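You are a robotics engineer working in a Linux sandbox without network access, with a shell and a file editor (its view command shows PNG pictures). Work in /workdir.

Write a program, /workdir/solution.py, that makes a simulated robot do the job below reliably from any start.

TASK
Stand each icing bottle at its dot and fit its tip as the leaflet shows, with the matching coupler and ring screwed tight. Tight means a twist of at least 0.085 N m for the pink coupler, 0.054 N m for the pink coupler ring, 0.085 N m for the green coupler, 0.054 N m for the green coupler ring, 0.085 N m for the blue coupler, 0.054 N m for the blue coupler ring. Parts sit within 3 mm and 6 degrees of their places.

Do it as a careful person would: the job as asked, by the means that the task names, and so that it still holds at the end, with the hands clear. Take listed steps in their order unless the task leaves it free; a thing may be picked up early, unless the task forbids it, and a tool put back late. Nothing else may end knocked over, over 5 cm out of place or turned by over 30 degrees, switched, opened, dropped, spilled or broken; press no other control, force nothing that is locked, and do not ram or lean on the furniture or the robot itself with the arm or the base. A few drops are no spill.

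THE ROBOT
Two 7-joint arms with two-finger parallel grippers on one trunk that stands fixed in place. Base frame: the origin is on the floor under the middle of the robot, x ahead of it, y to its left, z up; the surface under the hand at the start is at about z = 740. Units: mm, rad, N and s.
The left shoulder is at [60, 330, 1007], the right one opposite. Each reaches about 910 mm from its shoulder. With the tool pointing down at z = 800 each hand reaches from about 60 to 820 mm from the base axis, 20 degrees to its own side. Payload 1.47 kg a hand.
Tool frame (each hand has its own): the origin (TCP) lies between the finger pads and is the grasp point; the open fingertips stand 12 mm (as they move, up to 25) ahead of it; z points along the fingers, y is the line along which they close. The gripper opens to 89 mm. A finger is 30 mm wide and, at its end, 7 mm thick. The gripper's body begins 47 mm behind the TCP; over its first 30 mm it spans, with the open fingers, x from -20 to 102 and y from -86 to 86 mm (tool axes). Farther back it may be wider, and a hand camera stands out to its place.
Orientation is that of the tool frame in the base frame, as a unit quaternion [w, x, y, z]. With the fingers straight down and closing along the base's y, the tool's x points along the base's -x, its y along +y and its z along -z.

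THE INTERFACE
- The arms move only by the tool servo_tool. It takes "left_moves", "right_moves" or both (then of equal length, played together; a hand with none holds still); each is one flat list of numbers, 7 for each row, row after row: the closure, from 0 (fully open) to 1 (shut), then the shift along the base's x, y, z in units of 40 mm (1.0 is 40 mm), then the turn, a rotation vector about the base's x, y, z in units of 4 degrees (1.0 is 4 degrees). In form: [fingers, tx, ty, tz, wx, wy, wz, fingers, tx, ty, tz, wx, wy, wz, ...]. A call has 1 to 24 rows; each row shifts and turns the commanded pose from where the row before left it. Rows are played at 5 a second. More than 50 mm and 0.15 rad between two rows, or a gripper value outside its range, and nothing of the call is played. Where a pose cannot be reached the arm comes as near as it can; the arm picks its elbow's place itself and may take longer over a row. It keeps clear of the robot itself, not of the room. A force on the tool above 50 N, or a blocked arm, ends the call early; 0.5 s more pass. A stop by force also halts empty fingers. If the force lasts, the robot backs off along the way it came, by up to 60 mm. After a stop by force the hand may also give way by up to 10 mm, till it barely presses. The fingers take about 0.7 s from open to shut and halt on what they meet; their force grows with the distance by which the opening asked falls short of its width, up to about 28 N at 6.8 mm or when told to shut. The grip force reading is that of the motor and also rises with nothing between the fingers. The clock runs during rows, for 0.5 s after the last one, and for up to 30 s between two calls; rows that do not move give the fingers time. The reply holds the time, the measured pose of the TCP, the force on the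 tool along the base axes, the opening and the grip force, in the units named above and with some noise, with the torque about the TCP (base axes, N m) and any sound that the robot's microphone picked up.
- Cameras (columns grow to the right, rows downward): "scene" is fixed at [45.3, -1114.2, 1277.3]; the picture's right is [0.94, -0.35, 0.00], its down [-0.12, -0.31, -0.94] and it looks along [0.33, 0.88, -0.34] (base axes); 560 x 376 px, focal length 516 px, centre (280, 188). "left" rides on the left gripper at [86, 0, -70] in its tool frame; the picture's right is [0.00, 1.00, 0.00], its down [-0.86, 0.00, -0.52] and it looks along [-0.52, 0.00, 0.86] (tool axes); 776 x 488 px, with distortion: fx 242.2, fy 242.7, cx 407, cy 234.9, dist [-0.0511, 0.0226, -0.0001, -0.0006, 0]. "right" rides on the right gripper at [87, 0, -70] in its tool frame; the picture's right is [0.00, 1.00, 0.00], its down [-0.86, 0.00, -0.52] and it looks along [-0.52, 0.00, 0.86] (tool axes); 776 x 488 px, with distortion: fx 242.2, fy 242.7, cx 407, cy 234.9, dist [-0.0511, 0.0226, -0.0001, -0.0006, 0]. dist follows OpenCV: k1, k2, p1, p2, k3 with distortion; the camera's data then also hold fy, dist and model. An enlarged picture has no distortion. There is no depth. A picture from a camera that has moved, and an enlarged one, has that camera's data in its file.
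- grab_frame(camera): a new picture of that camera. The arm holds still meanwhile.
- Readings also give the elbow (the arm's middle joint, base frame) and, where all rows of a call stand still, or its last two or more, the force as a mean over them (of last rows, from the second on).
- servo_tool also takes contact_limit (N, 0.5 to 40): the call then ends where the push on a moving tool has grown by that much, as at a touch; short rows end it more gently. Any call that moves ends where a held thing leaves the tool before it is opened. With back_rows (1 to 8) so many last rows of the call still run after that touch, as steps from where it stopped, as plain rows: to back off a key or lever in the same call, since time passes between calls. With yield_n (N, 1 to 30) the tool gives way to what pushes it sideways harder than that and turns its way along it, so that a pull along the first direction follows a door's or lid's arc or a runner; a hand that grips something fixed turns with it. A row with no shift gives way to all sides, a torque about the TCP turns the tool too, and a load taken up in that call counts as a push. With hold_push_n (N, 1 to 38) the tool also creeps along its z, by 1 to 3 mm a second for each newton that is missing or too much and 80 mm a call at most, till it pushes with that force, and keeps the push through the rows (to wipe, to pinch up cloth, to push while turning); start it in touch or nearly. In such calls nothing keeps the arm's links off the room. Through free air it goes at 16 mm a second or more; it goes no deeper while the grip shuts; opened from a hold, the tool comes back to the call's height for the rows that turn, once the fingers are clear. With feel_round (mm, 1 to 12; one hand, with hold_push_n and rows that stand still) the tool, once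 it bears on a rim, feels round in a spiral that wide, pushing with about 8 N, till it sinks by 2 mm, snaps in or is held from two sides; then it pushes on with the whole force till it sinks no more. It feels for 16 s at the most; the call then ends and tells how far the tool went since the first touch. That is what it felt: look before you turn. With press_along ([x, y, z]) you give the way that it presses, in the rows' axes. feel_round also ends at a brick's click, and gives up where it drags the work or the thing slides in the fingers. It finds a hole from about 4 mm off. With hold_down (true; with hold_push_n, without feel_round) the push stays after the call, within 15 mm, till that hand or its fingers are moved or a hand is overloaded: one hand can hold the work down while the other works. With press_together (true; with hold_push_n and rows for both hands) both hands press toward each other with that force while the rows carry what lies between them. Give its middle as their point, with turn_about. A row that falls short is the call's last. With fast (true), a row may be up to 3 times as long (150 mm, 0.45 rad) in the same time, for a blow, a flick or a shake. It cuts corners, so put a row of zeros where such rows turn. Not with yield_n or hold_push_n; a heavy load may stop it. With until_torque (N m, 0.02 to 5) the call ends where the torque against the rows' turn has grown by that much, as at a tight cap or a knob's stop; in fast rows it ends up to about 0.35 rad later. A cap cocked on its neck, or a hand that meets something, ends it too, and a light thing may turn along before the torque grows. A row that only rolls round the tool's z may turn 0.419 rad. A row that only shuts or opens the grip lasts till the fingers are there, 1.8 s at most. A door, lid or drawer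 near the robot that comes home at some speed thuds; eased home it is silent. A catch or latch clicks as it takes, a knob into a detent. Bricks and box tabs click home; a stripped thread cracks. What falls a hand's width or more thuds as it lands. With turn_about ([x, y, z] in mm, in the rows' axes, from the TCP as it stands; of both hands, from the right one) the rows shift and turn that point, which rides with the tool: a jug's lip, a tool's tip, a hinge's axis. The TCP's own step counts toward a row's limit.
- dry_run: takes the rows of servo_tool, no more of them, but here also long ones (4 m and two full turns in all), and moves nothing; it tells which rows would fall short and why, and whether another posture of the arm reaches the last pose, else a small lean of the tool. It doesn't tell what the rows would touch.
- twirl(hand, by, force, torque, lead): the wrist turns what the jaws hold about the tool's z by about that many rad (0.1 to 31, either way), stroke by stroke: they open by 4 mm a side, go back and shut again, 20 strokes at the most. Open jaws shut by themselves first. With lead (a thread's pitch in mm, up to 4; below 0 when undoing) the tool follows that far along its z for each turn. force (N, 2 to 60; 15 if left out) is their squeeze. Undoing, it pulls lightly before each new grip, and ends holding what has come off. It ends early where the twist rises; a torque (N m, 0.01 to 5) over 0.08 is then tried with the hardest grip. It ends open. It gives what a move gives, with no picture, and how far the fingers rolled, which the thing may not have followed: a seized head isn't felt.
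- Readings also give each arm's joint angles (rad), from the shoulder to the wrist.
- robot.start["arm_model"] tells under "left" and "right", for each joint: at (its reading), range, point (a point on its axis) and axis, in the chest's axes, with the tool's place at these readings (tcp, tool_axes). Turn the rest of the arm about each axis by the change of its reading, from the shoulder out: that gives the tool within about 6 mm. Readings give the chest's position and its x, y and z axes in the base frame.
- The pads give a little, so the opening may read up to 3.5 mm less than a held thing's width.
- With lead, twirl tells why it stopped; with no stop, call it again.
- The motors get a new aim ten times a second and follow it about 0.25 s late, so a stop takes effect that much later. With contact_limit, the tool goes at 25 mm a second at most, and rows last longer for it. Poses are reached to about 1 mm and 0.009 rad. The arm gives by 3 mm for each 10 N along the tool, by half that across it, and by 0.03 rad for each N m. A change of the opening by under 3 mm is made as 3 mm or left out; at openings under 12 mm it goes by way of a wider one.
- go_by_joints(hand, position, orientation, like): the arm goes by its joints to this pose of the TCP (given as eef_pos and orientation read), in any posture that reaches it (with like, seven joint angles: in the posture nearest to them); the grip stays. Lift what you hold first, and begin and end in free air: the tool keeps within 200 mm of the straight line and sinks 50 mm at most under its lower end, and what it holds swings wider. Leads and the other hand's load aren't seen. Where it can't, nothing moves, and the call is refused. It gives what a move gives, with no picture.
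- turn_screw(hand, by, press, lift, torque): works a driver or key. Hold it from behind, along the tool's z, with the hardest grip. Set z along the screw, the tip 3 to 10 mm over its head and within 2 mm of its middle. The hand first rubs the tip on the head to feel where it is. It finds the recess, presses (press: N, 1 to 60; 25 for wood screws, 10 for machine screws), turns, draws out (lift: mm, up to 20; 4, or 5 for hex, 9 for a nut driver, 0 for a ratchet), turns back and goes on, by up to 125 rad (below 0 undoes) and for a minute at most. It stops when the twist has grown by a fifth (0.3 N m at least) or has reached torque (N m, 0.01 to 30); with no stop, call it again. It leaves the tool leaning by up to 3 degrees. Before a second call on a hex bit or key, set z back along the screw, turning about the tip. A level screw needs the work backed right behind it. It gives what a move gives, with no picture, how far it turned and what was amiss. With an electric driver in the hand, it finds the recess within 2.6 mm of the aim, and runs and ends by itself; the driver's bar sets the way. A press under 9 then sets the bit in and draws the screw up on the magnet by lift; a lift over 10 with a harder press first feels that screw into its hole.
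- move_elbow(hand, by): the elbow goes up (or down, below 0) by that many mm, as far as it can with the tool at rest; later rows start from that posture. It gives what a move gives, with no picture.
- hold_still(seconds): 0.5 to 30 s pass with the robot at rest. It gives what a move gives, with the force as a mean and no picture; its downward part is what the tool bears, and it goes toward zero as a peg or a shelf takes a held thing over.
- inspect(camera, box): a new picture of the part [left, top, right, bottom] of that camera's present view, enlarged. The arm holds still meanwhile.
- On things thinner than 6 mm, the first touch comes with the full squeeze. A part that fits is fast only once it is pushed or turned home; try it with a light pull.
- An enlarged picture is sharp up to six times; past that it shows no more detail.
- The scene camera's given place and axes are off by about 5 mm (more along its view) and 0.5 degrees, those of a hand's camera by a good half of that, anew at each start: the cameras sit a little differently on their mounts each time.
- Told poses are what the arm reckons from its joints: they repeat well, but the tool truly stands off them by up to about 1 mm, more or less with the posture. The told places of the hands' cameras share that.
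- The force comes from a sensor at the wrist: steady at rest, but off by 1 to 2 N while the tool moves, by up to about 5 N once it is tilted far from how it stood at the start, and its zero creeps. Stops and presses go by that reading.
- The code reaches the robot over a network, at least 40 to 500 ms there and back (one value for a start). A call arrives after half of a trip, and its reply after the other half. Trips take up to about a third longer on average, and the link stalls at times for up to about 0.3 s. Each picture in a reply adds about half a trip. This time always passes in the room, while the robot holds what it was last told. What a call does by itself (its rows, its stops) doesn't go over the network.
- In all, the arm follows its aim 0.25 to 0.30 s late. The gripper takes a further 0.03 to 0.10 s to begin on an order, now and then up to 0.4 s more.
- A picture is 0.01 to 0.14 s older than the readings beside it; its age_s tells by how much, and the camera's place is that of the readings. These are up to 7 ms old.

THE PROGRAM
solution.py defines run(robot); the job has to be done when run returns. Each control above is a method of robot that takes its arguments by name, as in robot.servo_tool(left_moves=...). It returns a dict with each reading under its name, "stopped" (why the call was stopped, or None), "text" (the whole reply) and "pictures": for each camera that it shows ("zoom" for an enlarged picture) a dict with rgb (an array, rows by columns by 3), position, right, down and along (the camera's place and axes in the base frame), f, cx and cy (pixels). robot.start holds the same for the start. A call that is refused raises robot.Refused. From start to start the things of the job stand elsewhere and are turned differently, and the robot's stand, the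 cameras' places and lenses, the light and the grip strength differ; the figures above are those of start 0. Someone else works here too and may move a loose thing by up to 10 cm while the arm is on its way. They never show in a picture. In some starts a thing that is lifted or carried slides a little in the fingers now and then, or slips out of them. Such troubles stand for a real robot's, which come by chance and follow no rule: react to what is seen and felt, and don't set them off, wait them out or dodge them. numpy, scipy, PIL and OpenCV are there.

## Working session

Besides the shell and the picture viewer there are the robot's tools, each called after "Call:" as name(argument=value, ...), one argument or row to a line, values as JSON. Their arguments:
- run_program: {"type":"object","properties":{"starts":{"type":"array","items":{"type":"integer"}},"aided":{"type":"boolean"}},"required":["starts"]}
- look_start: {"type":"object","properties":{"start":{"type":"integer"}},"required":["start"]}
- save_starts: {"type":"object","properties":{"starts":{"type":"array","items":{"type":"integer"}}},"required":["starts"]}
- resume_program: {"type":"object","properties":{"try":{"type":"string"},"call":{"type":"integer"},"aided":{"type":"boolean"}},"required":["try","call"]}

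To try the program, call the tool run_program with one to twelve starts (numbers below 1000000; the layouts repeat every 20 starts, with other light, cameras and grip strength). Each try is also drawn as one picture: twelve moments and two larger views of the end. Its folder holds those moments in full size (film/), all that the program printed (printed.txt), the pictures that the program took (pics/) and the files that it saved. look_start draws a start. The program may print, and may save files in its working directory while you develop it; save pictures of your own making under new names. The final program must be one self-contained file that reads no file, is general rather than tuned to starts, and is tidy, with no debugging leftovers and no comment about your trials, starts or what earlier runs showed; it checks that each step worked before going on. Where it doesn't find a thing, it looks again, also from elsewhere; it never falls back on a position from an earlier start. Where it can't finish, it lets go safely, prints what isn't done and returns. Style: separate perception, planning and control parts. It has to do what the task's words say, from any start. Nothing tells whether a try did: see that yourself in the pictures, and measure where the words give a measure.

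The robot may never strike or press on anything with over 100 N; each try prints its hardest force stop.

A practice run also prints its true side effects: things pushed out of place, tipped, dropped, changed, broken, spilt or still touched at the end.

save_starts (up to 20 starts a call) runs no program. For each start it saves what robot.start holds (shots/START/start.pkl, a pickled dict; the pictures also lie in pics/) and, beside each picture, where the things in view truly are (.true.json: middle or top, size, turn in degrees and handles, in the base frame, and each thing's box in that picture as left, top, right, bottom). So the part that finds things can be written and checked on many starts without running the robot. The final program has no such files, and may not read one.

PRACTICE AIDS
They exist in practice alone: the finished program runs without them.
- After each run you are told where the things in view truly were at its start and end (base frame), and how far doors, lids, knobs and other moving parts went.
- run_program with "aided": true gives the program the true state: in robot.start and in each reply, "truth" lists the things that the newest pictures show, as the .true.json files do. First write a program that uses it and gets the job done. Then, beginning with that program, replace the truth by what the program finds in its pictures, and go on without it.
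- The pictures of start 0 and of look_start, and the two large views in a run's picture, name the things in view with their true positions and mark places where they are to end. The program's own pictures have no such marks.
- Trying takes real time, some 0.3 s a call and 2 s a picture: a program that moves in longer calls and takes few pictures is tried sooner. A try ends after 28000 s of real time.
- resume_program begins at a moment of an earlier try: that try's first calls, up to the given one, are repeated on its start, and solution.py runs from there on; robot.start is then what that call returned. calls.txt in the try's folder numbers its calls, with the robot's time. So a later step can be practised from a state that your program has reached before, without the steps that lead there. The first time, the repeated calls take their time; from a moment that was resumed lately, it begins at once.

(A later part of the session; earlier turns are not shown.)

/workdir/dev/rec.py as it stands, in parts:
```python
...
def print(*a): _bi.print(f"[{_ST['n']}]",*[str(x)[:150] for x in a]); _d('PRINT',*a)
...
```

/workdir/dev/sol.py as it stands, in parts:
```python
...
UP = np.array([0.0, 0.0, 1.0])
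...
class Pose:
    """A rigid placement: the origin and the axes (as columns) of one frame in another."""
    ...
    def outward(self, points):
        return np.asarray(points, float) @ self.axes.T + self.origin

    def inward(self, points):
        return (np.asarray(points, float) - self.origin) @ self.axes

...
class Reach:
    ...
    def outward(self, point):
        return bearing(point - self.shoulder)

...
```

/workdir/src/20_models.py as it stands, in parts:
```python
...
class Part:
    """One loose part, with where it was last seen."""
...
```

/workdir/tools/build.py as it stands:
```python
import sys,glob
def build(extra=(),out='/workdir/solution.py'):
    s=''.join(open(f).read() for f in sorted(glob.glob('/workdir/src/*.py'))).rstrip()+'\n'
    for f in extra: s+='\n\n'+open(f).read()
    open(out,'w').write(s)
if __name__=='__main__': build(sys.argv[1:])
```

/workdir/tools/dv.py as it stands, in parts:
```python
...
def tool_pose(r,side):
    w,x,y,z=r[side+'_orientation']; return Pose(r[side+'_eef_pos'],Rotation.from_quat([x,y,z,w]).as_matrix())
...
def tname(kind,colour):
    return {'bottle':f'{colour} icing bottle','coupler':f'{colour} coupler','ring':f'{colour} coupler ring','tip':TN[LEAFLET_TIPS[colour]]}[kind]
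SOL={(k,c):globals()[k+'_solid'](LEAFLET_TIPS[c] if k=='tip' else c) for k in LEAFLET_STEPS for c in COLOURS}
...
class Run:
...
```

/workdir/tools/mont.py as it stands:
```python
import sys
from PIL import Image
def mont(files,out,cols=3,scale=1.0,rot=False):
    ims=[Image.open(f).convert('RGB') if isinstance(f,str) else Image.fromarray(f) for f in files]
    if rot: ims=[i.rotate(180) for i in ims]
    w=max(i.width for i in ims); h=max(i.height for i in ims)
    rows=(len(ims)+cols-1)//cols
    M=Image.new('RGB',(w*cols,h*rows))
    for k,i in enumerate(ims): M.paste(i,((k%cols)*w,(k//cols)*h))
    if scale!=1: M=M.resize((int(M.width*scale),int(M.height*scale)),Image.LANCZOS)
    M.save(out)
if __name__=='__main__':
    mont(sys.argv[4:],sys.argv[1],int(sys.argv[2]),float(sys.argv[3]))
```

Call:
run_program(
  starts=[1,2,3,4,5,6],
  aided=true,
)

```text
start 1: the program ran to its end; ended at 820 s after 396 calls; force stops 0; side effects: none; picture: runs/016_start1/film.png
truly, at the start (base frame, mm): icing bottle stand middle [470.0, -122.0, 758.0], turned -9.0 degrees; pink icing bottle middle [423.0, 32.0, 787.0], turned -74.0 degrees; gold star tip middle [588.0, -405.0, 757.0], turned -41.0 degrees; green icing bottle middle [536.0, 312.0, 787.0], turned -3.0 degrees; copper leaf tip middle [497.0, -296.0, 757.0], turned -55.0 degrees; blue icing bottle middle [559.0, 50.0, 787.0], turned -115.0 degrees; steel round tip middle [444.0, -229.0, 757.0], turned 73.0 degrees; pink coupler middle [309.0, 100.0, 757.0], turned 111.0 degrees; pink coupler ring middle [445.0, -421.0, 746.0], turned -121.0 degrees; green coupler middle [501.0, 164.0, 757.0], turned -52.0 degrees; green coupler ring middle [300.0, -487.0, 746.0], turned -92.0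 degrees; blue coupler middle [321.0, 271.0, 757.0], turned -85.0 degrees; blue coupler ring middle [313.0, -252.0, 746.0], turned 138.0 degrees; icing bottle leaflet middle [761.0, -41.0, 873.0], turned -80.0 degrees
truly, at the end (base frame, mm): icing bottle stand middle [470.0, -122.0, 758.0], turned -9.0 degrees; pink icing bottle middle [388.0, -99.0, 793.0], turned -100.0 degrees; gold star tip middle [389.0, -99.0, 870.0], turned -43.0 degrees; green icing bottle middle [473.0, -113.0, 793.0], turned -9.0 degrees; copper leaf tip middle [473.0, -114.0, 870.0], turned -32.0 degrees; blue icing bottle middle [556.0, -126.0, 793.0], turned -100.0 degrees; steel round tip middle [553.0, 27.0, 757.0], turned 127.0 degrees; pink coupler middle [388.0, -99.0, 846.0], turned 115.0 degrees; pink coupler ring middle [388.0, -99.0, 852.0], turned -133.0 degrees; green coupler middle [473.0, -113.0, 846.0], turned -59.0 degrees; green coupler ring middle [473.0, -113.0, 852.0], turned -90.0 degrees; blue coupler middle [556.0, -126.0, 846.0], turned -86.0 degrees; blue coupler ring middle [313.0, -252.0, 746.0], turned 138.0 degrees; letter a type middle [382.0, -785.0, 749.0], turned -5.0 degrees; letter o type middle [452.0, -775.0, 749.0], turned -70.0 degrees
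[28] pink bottle: stopped in row 17 (left hand): the arm was blocked (forearm on something outside); the commanded pose is now the measured one
[210] copper tip: it does not look right between the fingers
[281] steel tip: it will not go in
[305] steel tip: it does not look right between the fingers
[326] steel tip: it does not look right between the fingers
[390] green ring: it did not stay in its place
[395] green ring: neither hand can take it
[395] green ring: neither hand can take it
[396] Not done: steel tip, green ring, blue ring
calls 396 time 820

start 2: the program ran to its end; ended at 881 s after 431 calls; force stops 0; side effects: pressed on wallx+ with the arm or base; picture: runs/016_start2/film.png
truly, at the start (base frame, mm): icing bottle stand middle [658.0, -124.0, 758.0], turned 86.0 degrees; pink icing bottle middle [820.0, 121.0, 787.0], turned -137.0 degrees; gold star tip middle [604.0, -521.0, 757.0], turned 136.0 degrees; green icing bottle middle [783.0, 217.0, 787.0], turned 26.0 degrees; copper leaf tip middle [705.0, -338.0, 757.0], turned -114.0 degrees; blue icing bottle middle [704.0, 96.0, 787.0], turned 33.0 degrees; steel round tip middle [646.0, -465.0, 757.0], turned -16.0 degrees; pink coupler middle [533.0, -40.0, 757.0], turned -149.0 degrees; pink coupler ring middle [516.0, -268.0, 746.0], turned 119.0 degrees; green coupler middle [452.0, 80.0, 757.0], turned 84.0 degrees; green coupler ring middle [583.0, -426.0, 746.0], turned -105.0 degrees; blue coupler middle [618.0, 103.0, 757.0], turned 159.0 degrees; blue coupler ring middle [633.0, -311.0, 746.0], turned 174.0 degrees
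truly, at the end (base frame, mm): icing bottle stand middle [658.0, -124.0, 758.0], turned 86.0 degrees; pink icing bottle middle [642.0, -209.0, 793.0], turned -96.0 degrees; gold star tip middle [642.0, -208.0, 870.0], turned 178.0 degrees; green icing bottle middle [648.0, -123.0, 793.0], turned -95.0 degrees; copper leaf tip middle [510.0, -129.0, 757.0], turned -124.0 degrees; blue icing bottle middle [655.0, -39.0, 793.0], turned -7.0 degrees; steel round tip middle [655.0, -39.0, 870.0], turned -4.0 degrees; pink coupler middle [642.0, -209.0, 846.0], turned -155.0 degrees; pink coupler ring middle [642.0, -209.0, 852.0], turned 120.0 degrees; green coupler middle [648.0, -123.0, 846.0], turned 86.0 degrees; green coupler ring middle [583.0, -426.0, 746.0], turned -105.0 degrees; blue coupler middle [655.0, -39.0, 846.0], turned 161.0 degrees; blue coupler ring middle [633.0, -311.0, 746.0], turned 174.0 degrees
[217] gold tip: it will not go in
[257] copper tip: it does not look right between the fingers
[282] copper tip: it does not look right between the fingers
[307] copper tip: it does not look right between the fingers
[338] steel tip: it did not stay in its place
[377] steel tip: it is not to be seen
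[404] steel tip: it is not to be seen
[431] Not done: copper tip, steel tip, green ring, blue ring
calls 431 time 881

start 3: the program ran to its end; ended at 847 s after 380 calls; force stops 0; side effects: pressed on wallx+ with the arm or base; picture: runs/016_start3/film.png
truly, at the start (base frame, mm): icing bottle stand middle [537.0, -103.0, 758.0], turned -88.0 degrees; pink icing bottle middle [540.0, 89.0, 787.0], turned 150.0 degrees; gold star tip middle [697.0, -398.0, 757.0], turned 143.0 degrees; green icing bottle middle [618.0, 201.0, 787.0], turned -15.0 degrees; copper leaf tip middle [529.0, -348.0, 757.0], turned 31.0 degrees; blue icing bottle middle [666.0, -37.0, 787.0], turned 72.0 degrees; steel round tip middle [494.0, -285.0, 757.0], turned 157.0 degrees; pink coupler middle [414.0, 43.0, 757.0], turned 144.0 degrees; pink coupler ring middle [359.0, -384.0, 746.0], turned -130.0 degrees; green coupler middle [475.0, 159.0, 757.0], turned -42.0 degrees; green coupler ring middle [495.0, -416.0, 746.0], turned 112.0 degrees; blue coupler middle [415.0, 347.0, 757.0], turned -52.0 degrees; blue coupler ring middle [452.0, -171.0, 746.0], turned -1.0 degrees; icing bottle leaflet middle [825.0, 43.0, 873.0], turned -86.0 degrees
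truly, at the end (base frame, mm): icing bottle stand middle [537.0, -103.0, 758.0], turned -88.0 degrees; pink icing bottle middle [544.0, -18.0, 793.0], turned 93.0 degrees; green icing bottle middle [547.0, -103.0, 793.0], turned -90.0 degrees; copper leaf tip middle [547.0, -103.0, 870.0], turned 42.0 degrees; blue icing bottle middle [550.0, -188.0, 793.0], turned 91.0 degrees; steel round tip middle [550.0, -189.0, 870.0], turned 167.0 degrees; pink coupler middle [544.0, -18.0, 846.0], turned 146.0 degrees; green coupler middle [547.0, -103.0, 846.0], turned -39.0 degrees; green coupler ring middle [547.0, -103.0, 852.0], turned 115.0 degrees; blue coupler middle [550.0, -188.0, 846.0], turned -102.0 degrees; blue coupler ring middle [452.0, -171.0, 746.0], turned -1.0 degrees; letter a type middle [432.0, -785.0, 749.0], turned -5.0 degrees; letter o type middle [502.0, -775.0, 749.0], turned -70.0 degrees
[251] steel tip: it did not stay in its place
[291] steel tip: it is not to be seen
[321] steel tip: it is not to be seen
[380] Not done: steel tip, blue ring
calls 380 time 847

start 4: the program ran to its end; ended at 948 s after 346 calls; force stops 0; side effects: none; picture: runs/016_start4/film.png
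truly, at the start (base frame, mm): icing bottle stand middle [534.0, 84.0, 758.0], turned 101.0 degrees; pink icing bottle middle [741.0, 317.0, 787.0], turned -90.0 degrees; gold star tip middle [525.0, -239.0, 757.0], turned 111.0 degrees; green icing bottle middle [496.0, 501.0, 787.0], turned -18.0 degrees; copper leaf tip middle [674.0, -46.0, 757.0], turned -167.0 degrees; blue icing bottle middle [619.0, 276.0, 787.0], turned -26.0 degrees; steel round tip middle [574.0, -175.0, 757.0], turned 48.0 degrees; pink coupler middle [419.0, 209.0, 757.0], turned 21.0 degrees; pink coupler ring middle [451.0, -191.0, 746.0], turned 121.0 degrees; green coupler middle [497.0, 288.0, 757.0], turned -156.0 degrees; green coupler ring middle [451.0, -290.0, 746.0], turned 144.0 degrees; blue coupler middle [417.0, 388.0, 757.0], turned -171.0 degrees; blue coupler ring middle [506.0, -139.0, 746.0], turned -18.0 degrees; icing bottle leaflet middle [841.0, -46.0, 873.0], turned -78.0 degrees
truly, at the end (base frame, mm): icing bottle stand middle [534.0, 84.0, 758.0], turned 101.0 degrees; pink icing bottle middle [540.0, -2.0, 793.0], turned -170.0 degrees; gold star tip middle [540.0, -1.0, 870.0], turned 118.0 degrees; green icing bottle middle [524.0, 81.0, 793.0], turned -81.0 degrees; copper leaf tip middle [524.0, 81.0, 870.0], turned -165.0 degrees; blue icing bottle middle [508.0, 165.0, 793.0], turned -80.0 degrees; steel round tip middle [507.0, 165.0, 870.0], turned 52.0 degrees; pink coupler middle [540.0, -2.0, 846.0], turned 19.0 degrees; pink coupler ring middle [540.0, -2.0, 852.0], turned 149.0 degrees; green coupler middle [524.0, 81.0, 846.0], turned -150.0 degrees; green coupler ring middle [524.0, 81.0, 852.0], turned 149.0 degrees; blue coupler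 middle [508.0, 165.0, 846.0], turned -172.0 degrees; blue coupler ring middle [506.0, -139.0, 746.0], turned -18.0 degrees; letter a type middle [482.0, -635.0, 749.0], turned -5.0 degrees
[244] steel tip: it does not look right between the fingers
[253] steel tip: it is not where it was
[289] steel tip: it is not to be seen
[346] Not done: steel tip, blue ring
calls 346 time 947

start 5: the program ran to its end; ended at 875 s after 385 calls; force stops 0; side effects: none; picture: runs/016_start5/film.png
truly, at the start (base frame, mm): icing bottle stand middle [564.0, -32.0, 758.0], turned -117.0 degrees; pink icing bottle middle [733.0, 303.0, 787.0], turned -35.0 degrees; gold star tip middle [659.0, -271.0, 757.0], turned -114.0 degrees; green icing bottle middle [776.0, 383.0, 787.0], turned -121.0 degrees; copper leaf tip middle [712.0, -270.0, 757.0], turned -157.0 degrees; blue icing bottle middle [671.0, 163.0, 787.0], turned 49.0 degrees; steel round tip middle [653.0, -208.0, 757.0], turned -19.0 degrees; pink coupler middle [526.0, 180.0, 757.0], turned -12.0 degrees; pink coupler ring middle [504.0, -355.0, 746.0], turned 140.0 degrees; green coupler middle [597.0, 209.0, 757.0], turned 17.0 degrees; green coupler ring middle [497.0, -487.0, 746.0], turned 6.0 degrees; blue coupler middle [485.0, 394.0, 757.0], turned -45.0 degrees; blue coupler ring middle [486.0, -245.0, 746.0], turned 3.0 degrees
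truly, at the end (base frame, mm): icing bottle stand middle [564.0, -32.0, 758.0], turned -117.0 degrees; pink icing bottle middle [611.0, 38.0, 793.0], turned -27.0 degrees; gold star tip middle [611.0, 38.0, 870.0], turned -119.0 degrees; green icing bottle middle [572.0, -37.0, 793.0], turned 151.0 degrees; copper leaf tip middle [572.0, -37.0, 870.0], turned -166.0 degrees; blue icing bottle middle [534.0, -113.0, 793.0], turned -29.0 degrees; steel round tip middle [534.0, -112.0, 870.0], turned 55.0 degrees; pink coupler middle [611.0, 38.0, 846.0], turned -7.0 degrees; pink coupler ring middle [611.0, 38.0, 852.0], turned 148.0 degrees; green coupler middle [572.0, -37.0, 846.0], turned 7.0 degrees; green coupler ring middle [572.0, -37.0, 852.0], turned -21.0 degrees; blue coupler middle [534.0, -113.0, 846.0], turned -37.0 degrees; blue coupler ring middle [486.0, -245.0, 746.0], turned 3.0 degrees; letter a type middle [482.0, -735.0, 749.0], turned -5.0 degrees
[233] steel tip: it did not stay in its place
[273] steel tip: it is not to be seen
[309] steel tip: it is not to be seen
[339] pink ring: it did not stay in its place
[353] pink ring: neither hand can take it
[353] pink ring: neither hand can take it
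[385] Not done: steel tip, pink ring, blue ring
calls 385 time 875

start 6: the program ran to its end; ended at 741 s after 337 calls; force stops 0; side effects: none; picture: runs/016_start6/film.png
truly, at the start (base frame, mm): icing bottle stand middle [486.0, -131.0, 758.0], turned 0.0 degrees; pink icing bottle middle [673.0, 179.0, 787.0], turned -118.0 degrees; gold star tip middle [501.0, -335.0, 757.0], turned 22.0 degrees; green icing bottle middle [542.0, 275.0, 787.0], turned -3.0 degrees; copper leaf tip middle [608.0, -255.0, 757.0], turned 93.0 degrees; blue icing bottle middle [539.0, 80.0, 787.0], turned -37.0 degrees; steel round tip middle [560.0, -312.0, 757.0], turned -75.0 degrees; pink coupler middle [444.0, 60.0, 757.0], turned -130.0 degrees; pink coupler ring middle [425.0, -378.0, 746.0], turned 177.0 degrees; green coupler middle [318.0, 190.0, 757.0], turned -25.0 degrees; green coupler ring middle [350.0, -466.0, 746.0], turned -117.0 degrees; blue coupler middle [432.0, 334.0, 757.0], turned -40.0 degrees; blue coupler ring middle [438.0, -224.0, 746.0], turned 80.0 degrees; icing bottle leaflet middle [777.0, -155.0, 873.0], turned -89.0 degrees
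truly, at the end (base frame, mm): icing bottle stand middle [486.0, -131.0, 758.0], turned 0.0 degrees; pink icing bottle middle [401.0, -121.0, 793.0], turned 180.0 degrees; green icing bottle middle [486.0, -120.0, 793.0], turned 0.0 degrees; copper leaf tip middle [486.0, -120.0, 870.0], turned 79.0 degrees; blue icing bottle middle [571.0, -121.0, 793.0], turned -91.0 degrees; steel round tip middle [583.0, 23.0, 757.0], turned -105.0 degrees; pink coupler middle [401.0, -121.0, 846.0], turned -113.0 degrees; green coupler middle [486.0, -120.0, 846.0], turned -47.0 degrees; green coupler ring middle [486.0, -120.0, 852.0], turned -126.0 degrees; blue coupler middle [571.0, -121.0, 846.0], turned -53.0 degrees; blue coupler ring middle [438.0, -224.0, 746.0], turned 80.0 degrees; letter a type middle [382.0, -785.0, 749.0], turned -5.0 degrees; letter o type middle [452.0, -775.0, 749.0], turned -70.0 degrees
[232] steel tip: it does not look right between the fingers
[255] steel tip: it does not look right between the fingers
[277] steel tip: it does not look right between the fingers
[337] Not done: steel tip, blue ring
calls 337 time 741
```

```bash
cd /workdir; cat > dev/stats.py <<'EOF'
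import sys; sys.path.insert(0,'/workdir/tools')
from dv import *
from collections import defaultdict
"""events: slides / moves from truth; usage stats.py glob"""
names={tname(*k):k for k in SOL}; names['icing bottle stand']=None
for d in sorted(glob.glob(sys.argv[1])):
    L=pickle.load(open(d+'/log.pkl','rb')); n=0; last={}; held={}; out=[]; r=L['start']; shut={'left':0,'right':0}
    for name,k,e in L['log']:
        if isinstance(e,str): continue
        n+=1
        if 'left_eef_pos' in e: r=e
        else: continue
        for h in shut:
            if h+'_moves' in k and name=='servo_tool': shut[h]=k[h+'_moves'][-7]>.99
        for t in e.get('truth') or []:
            if t['name'] not in names: continue
            c=np.array(t['centre']); nm=t['name']; near=None
            for h in shut:
                P=tool_pose(r,h)
                if np.linalg.norm(P.inward(c))<45: near=h; loc=P.inward(c)
            if near and shut[near] and r[near+'_width']>10:
                if nm in held and (np.abs(loc-held[nm][0]).max()>1.9 or abs(t['tilt']-held[nm][1])>3): out.append(f'[{n}] slide {nm} {(loc-held[nm][0]).round(1)} tilt {held[nm][1]}->{t["tilt"]} z{c[2]:.0f} {"touch" if k.get("contact_limit") else ""}'); held[nm]=(loc,t['tilt'])
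                held.setdefault(nm,(loc,t['tilt']))
            else:
                if nm in last and np.linalg.norm(c-last[nm]['centre'])>9 and not near: out.append(f'[{n}] {"DROP" if nm in held else "moved"} {nm} {last[nm]["centre"]}->{t["centre"]} tilt {t["tilt"]} yaw {last[nm]["yaw"]}->{t["yaw"]}')
                held.pop(nm,None)
            last[nm]=t
    print(d,*out,sep='\n   ')
EOF
python dev/stats.py 'runs/016_*'; cat > dev/eps.py <<'EOF'
import sys; sys.path.insert(0,'/workdir/tools')
from dv import *
from collections import defaultdict
G=defaultdict(list)
for d in sorted(sum((glob.glob(a) for a in sys.argv[1:]),[])):
    R=Run(d)
    for e in R.episodes:
        h,p,r,n,_=R.pics[e['pic']]
        if p['f']<250: continue
        part=Part(*e['part']); mid=Pose(*e['result']).outward(UP*part.solid.height/2)
        err=tool_pose(r,h).axes.T@(mid-e['truth']['centre']) if e['truth'] else np.full(3,np.nan)
        mode=e['f'][6:]+('-base' if e['f']=='match_near' and e['args'][0]==4 else '')
        if not np.linalg.norm(err)>15: G[mode,part.step if part.step!='tip' else part.paint].append([*e['score'],*err])
for k in sorted(G):
    a=np.array(G[k]); print(f'{k[0]:10}{k[1]:8}{len(a):3} e',np.percentile(a[:,0],[0,10,50]),'p',np.percentile(a[:,1],[0,10,50]),'s',a[:,2].min().round(2),'err',np.nanmean(a[:,3:],0).round(1),np.nanstd(a[:,3:],0).round(1),np.nanmax(np.abs(a[:,3:]),0).round(1))
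EOF
python dev/eps.py 'runs/016_*'
```

```text
runs/016_start1
   [285] slide steel round tip [ 3.  -0.9  8. ] tilt 0->1 z757 
   [308] slide steel round tip [-0.7  0.4  0.4] tilt 0->5 z784 
   [329] slide steel round tip [ 0.9 -0.1 -0.1] tilt 0->5 z785 
   [356] slide gold star tip [-1.8  0.5 -5.1] tilt 0->0 z870 touch
   [356] slide pink coupler [-0.8  0.1 -5.1] tilt 0->0 z846 touch
   [382] slide copper leaf tip [-0.2  0.1 -5.6] tilt 0->0 z870 touch
   [382] slide green coupler [ 0.7  0.3 -5.6] tilt 0->0 z846 touch
runs/016_start2
   [260] slide copper leaf tip [-0.7  0.1 -0.6] tilt 1->5 z785 
   [424] slide gold star tip [-1.1 -0.9 -5.9] tilt 0->0 z870 touch
   [424] slide pink coupler [-0.8  0.1 -5.9] tilt 0->0 z846 touch
runs/016_start3
   [343] slide gold star tip [-1.   0.1 -5.2] tilt 0->0 z870 touch
   [343] slide pink coupler [-1.   0.1 -5.2] tilt 0->0 z846 touch
   [372] slide copper leaf tip [ 0.8  0.5 -5. ] tilt 0->0 z870 touch
   [372] slide green coupler [ 1.1 -0.9 -5. ] tilt 0->0 z846 touch
runs/016_start4
   [90] slide blue icing bottle [-0.4  0.3  2.1] tilt 0->0 z828 
   [310] slide gold star tip [-0.9 -0.2 -5.2] tilt 0->0 z870 touch
   [310] slide pink coupler [-0.9 -0.1 -5.2] tilt 0->0 z846 touch
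   [339] slide copper leaf tip [ 0.9  1.  -5.5] tilt 0->0 z870 touch
   [339] slide green coupler [ 0.9  1.  -5.5] tilt 0->0 z846 touch
runs/016_start5
   [62] slide green icing bottle [-1.5  0.1  4.4] tilt 0->2 z841 
   [331] slide gold star tip [ 0.1  0.7 -5.6] tilt 0->0 z870 touch
   [331] slide pink coupler [-0.8  0.9 -5.6] tilt 0->0 z846 touch
   [375] slide copper leaf tip [-1.7 -0.9 -3.7] tilt 0->0 z870 touch
   [375] slide green coupler [-0.5 -0.2 -3.7] tilt 0->0 z846 touch
runs/016_start6
   [235] slide steel round tip [ 0.  -0.1 -0.1] tilt 1->5 z784 
   [258] slide steel round tip [ 0.8  0.4 -0.2] tilt 0->4 z784 
   [280] slide steel round tip [ 0.1  0.1 -0.1] tilt 1->5 z783 
   [301] slide gold star tip [-0.1 -0.2 -5.7] tilt 0->0 z870 touch
   [301] slide pink coupler [ 0.4 -1.  -5.7] tilt 0->0 z846 touch
   [327] slide copper leaf tip [-0.3  0.4 -6.1] tilt 0->0 z870 touch
   [327] slide green coupler [ 0.4 -0.3 -6.1] tilt 0->0 z846 touch
gripped   bottle   18 e [0.39 0.4  0.55] p [0.61 0.63 0.8 ] s 0.83 err [-0.2  0.1 -0. ] [0.5 0.3 0.1] [1.1 0.6 0.4]
gripped   copper    9 e [0.55 0.55 0.57] p [0.5  0.51 0.56] s 0.89 err [0.  0.2 0. ] [0.3 0.4 0. ] [0.6 0.7 0. ]
gripped   coupler  18 e [0.44 0.57 0.6 ] p [0.68 0.73 0.88] s 0.85 err [0.1 0.  0.4] [0.6 0.5 0.3] [1.6 1.  0.8]
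gripped   gold      7 e [0.51 0.53 0.54] p [0.55 0.55 0.61] s 0.88 err [ 0.2  0.5 -0. ] [0.5 0.2 0. ] [1.  0.7 0. ]
gripped   ring     11 e [0.5  0.53 0.62] p [0.55 0.89 0.92] s 1.0 err [-0.1  0.   0.5] [0.5 0.4 0. ] [1.  0.8 0.5]
gripped   steel    10 e [0.39 0.4  0.51] p [0.7  0.72 0.79] s 0.48 err [-0.6  0.2 -0. ] [1.  0.4 0. ] [2.  0.8 0. ]
held      bottle   18 e [0.45 0.57 0.63] p [0.71 0.77 0.84] s 0.83 err [-0.3  0.1  0.5] [0.4 0.5 0.5] [1.1 0.9 2.2]
held      copper   13 e [0.53 0.54 0.59] p [0.33 0.34 0.56] s 0.89 err [-1.4  0.3  1.3] [2.4 0.5 2.1] [7.1 1.1 6.2]
held      coupler  18 e [0.54 0.56 0.6 ] p [0.67 0.73 0.9 ] s 0.85 err [0.  0.2 0.2] [0.6 0.6 0.3] [1.3 1.4 0.7]
held      gold     11 e [0.45 0.57 0.6 ] p [0.62 0.67 0.7 ] s 0.88 err [-2.   0.3  1.7] [2.2 0.5 2. ] [4.6 0.9 4.8]
held      ring     11 e [0.53 0.54 0.61] p [0.42 0.59 0.87] s 0.99 err [ 0.2  0.2 -0.3] [0.7 0.4 0.9] [1.4 0.7 2. ]
held      steel    20 e [0.54 0.61 0.66] p [0.05 0.05 0.38] s 0.47 err [-3.6 -0.   3.7] [1.3 0.4 1.6] [5.5 0.9 6. ]
near      bottle   20 e [0.29 0.63 0.72] p [0.69 0.72 0.78] s 0.88 err [ 0.  -0.1 -0. ] [0.6 0.5 0.1] [1.2 1.  0.2]
near      copper    9 e [0.53 0.53 0.61] p [0.85 0.85 0.87] s 0.9 err [-0.   0.4  0. ] [0.3 0.4 0. ] [0.6 1.  0. ]
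near      coupler  20 e [0.62 0.62 0.63] p [0.8  0.88 0.95] s 0.85 err [ 0.2 -0.  -0.4] [0.6 0.6 0.3] [1.6 1.1 0.5]
near      gold      7 e [0.64 0.64 0.64] p [0.84 0.87 0.91] s 0.91 err [0.2 0.5 0. ] [0.4 0.4 0. ] [0.9 1.2 0. ]
near      ring     11 e [0.55 0.63 0.68] p [0.76 0.97 0.98] s 1.0 err [-0.1  0.2 -0.5] [0.3 0.6 0. ] [0.6 1.  0.5]
near      steel    10 e [0.54 0.55 0.57] p [0.98 0.99 1.  ] s 0.63 err [-0.   0.3 -0. ] [0.7 0.3 0. ] [1.4 0.7 0. ]
near-base bottle   18 e [0.56 0.59 0.65] p [0.81 0.86 0.97] s 0.55 err [0.1 0.2 0.2] [0.4 0.6 0.4] [0.9 1.1 1.2]
near-base copper    5 e [0.57 0.58 0.61] p [0.6  0.62 0.64] s 0.9 err [ 0.1  0.3 -0.6] [0.4 0.4 0.9] [0.7 0.8 1.9]
near-base coupler  22 e [0.57 0.59 0.64] p [0.84 0.94 0.98] s 0.84 err [ 0.1 -0.1  0.3] [0.6 0.4 0.4] [1.2 1.1 0.9]
near-base gold      6 e [0.55 0.55 0.63] p [0.77 0.79 0.82] s 0.91 err [-0.3  0.2 -0.7] [0.8 0.4 0.6] [1.4 1.  1.7]
seated    bottle   18 e [0.63 0.68 0.74] p [0.9  0.94 0.99] s 0.74 err [-0.  -0.1  0.2] [0.5 0.5 0.4] [1.1 0.9 1.2]
seated    copper    5 e [0.54 0.54 0.56] p [0.6  0.62 0.66] s 0.91 err [-0.   0.4 -0.6] [0.6 0.4 0.9] [1.  1.  1.9]
seated    coupler  18 e [0.59 0.61 0.63] p [0.89 0.95 0.99] s 0.85 err [0.  0.2 0.4] [0.5 0.5 0.5] [1.1 1.3 0.9]
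seated    gold      6 e [0.56 0.57 0.58] p [0.79 0.79 0.81] s 0.91 err [ 0.3 -0.  -0.7] [0.3 0.6 0.6] [0.6 1.1 1.7]
seated    ring     11 e [0.23 0.25 0.66] p [0.76 0.79 0.94] s 0.82 err [ 0.6 -0.1  0.2] [0.4 0.5 1.4] [1.2 1.2 3.6]
seated    steel     3 e [0.62 0.62 0.62] p [0.   0.01 0.06] s 0.66 err [-0.   0.1 -1. ] [0.1 0.5 0.9] [0.1 0.6 1.7]
```

```bash
cd /workdir; ls; wc -l src/*.py dev/*.py tools/*.py
```

```text
dev
pics
runs
shots
solution.py
src
start0
tools
view
    25 src/00_head.py
    98 src/10_geometry.py
   272 src/20_models.py
   226 src/30_views.py
   105 src/32_fit.py
   123 src/34_search.py
   101 src/36_scene.py
   211 src/40_planning.py
   127 src/50_control.py
   305 src/60_job.py
    15 dev/eps.py
    70 dev/lib0.py
    71 dev/rec.py
    17 dev/rect.py
  1593 dev/sol.py
    28 dev/stats.py
    36 dev/survey_exp.py
    14 dev/t1.py
    12 dev/t10.py
    20 dev/t2.py
    12 dev/t3.py
    13 dev/t4.py
    26 dev/t5.py
    18 dev/t6.py
    25 dev/t7.py
    33 dev/t8.py
    27 dev/t9.py
    48 dev/tune.py
    83 dev/vis0.py
     6 tools/build.py
    66 tools/dv.py
    13 tools/mont.py
     7 tools/truth.py
  3846 total
```

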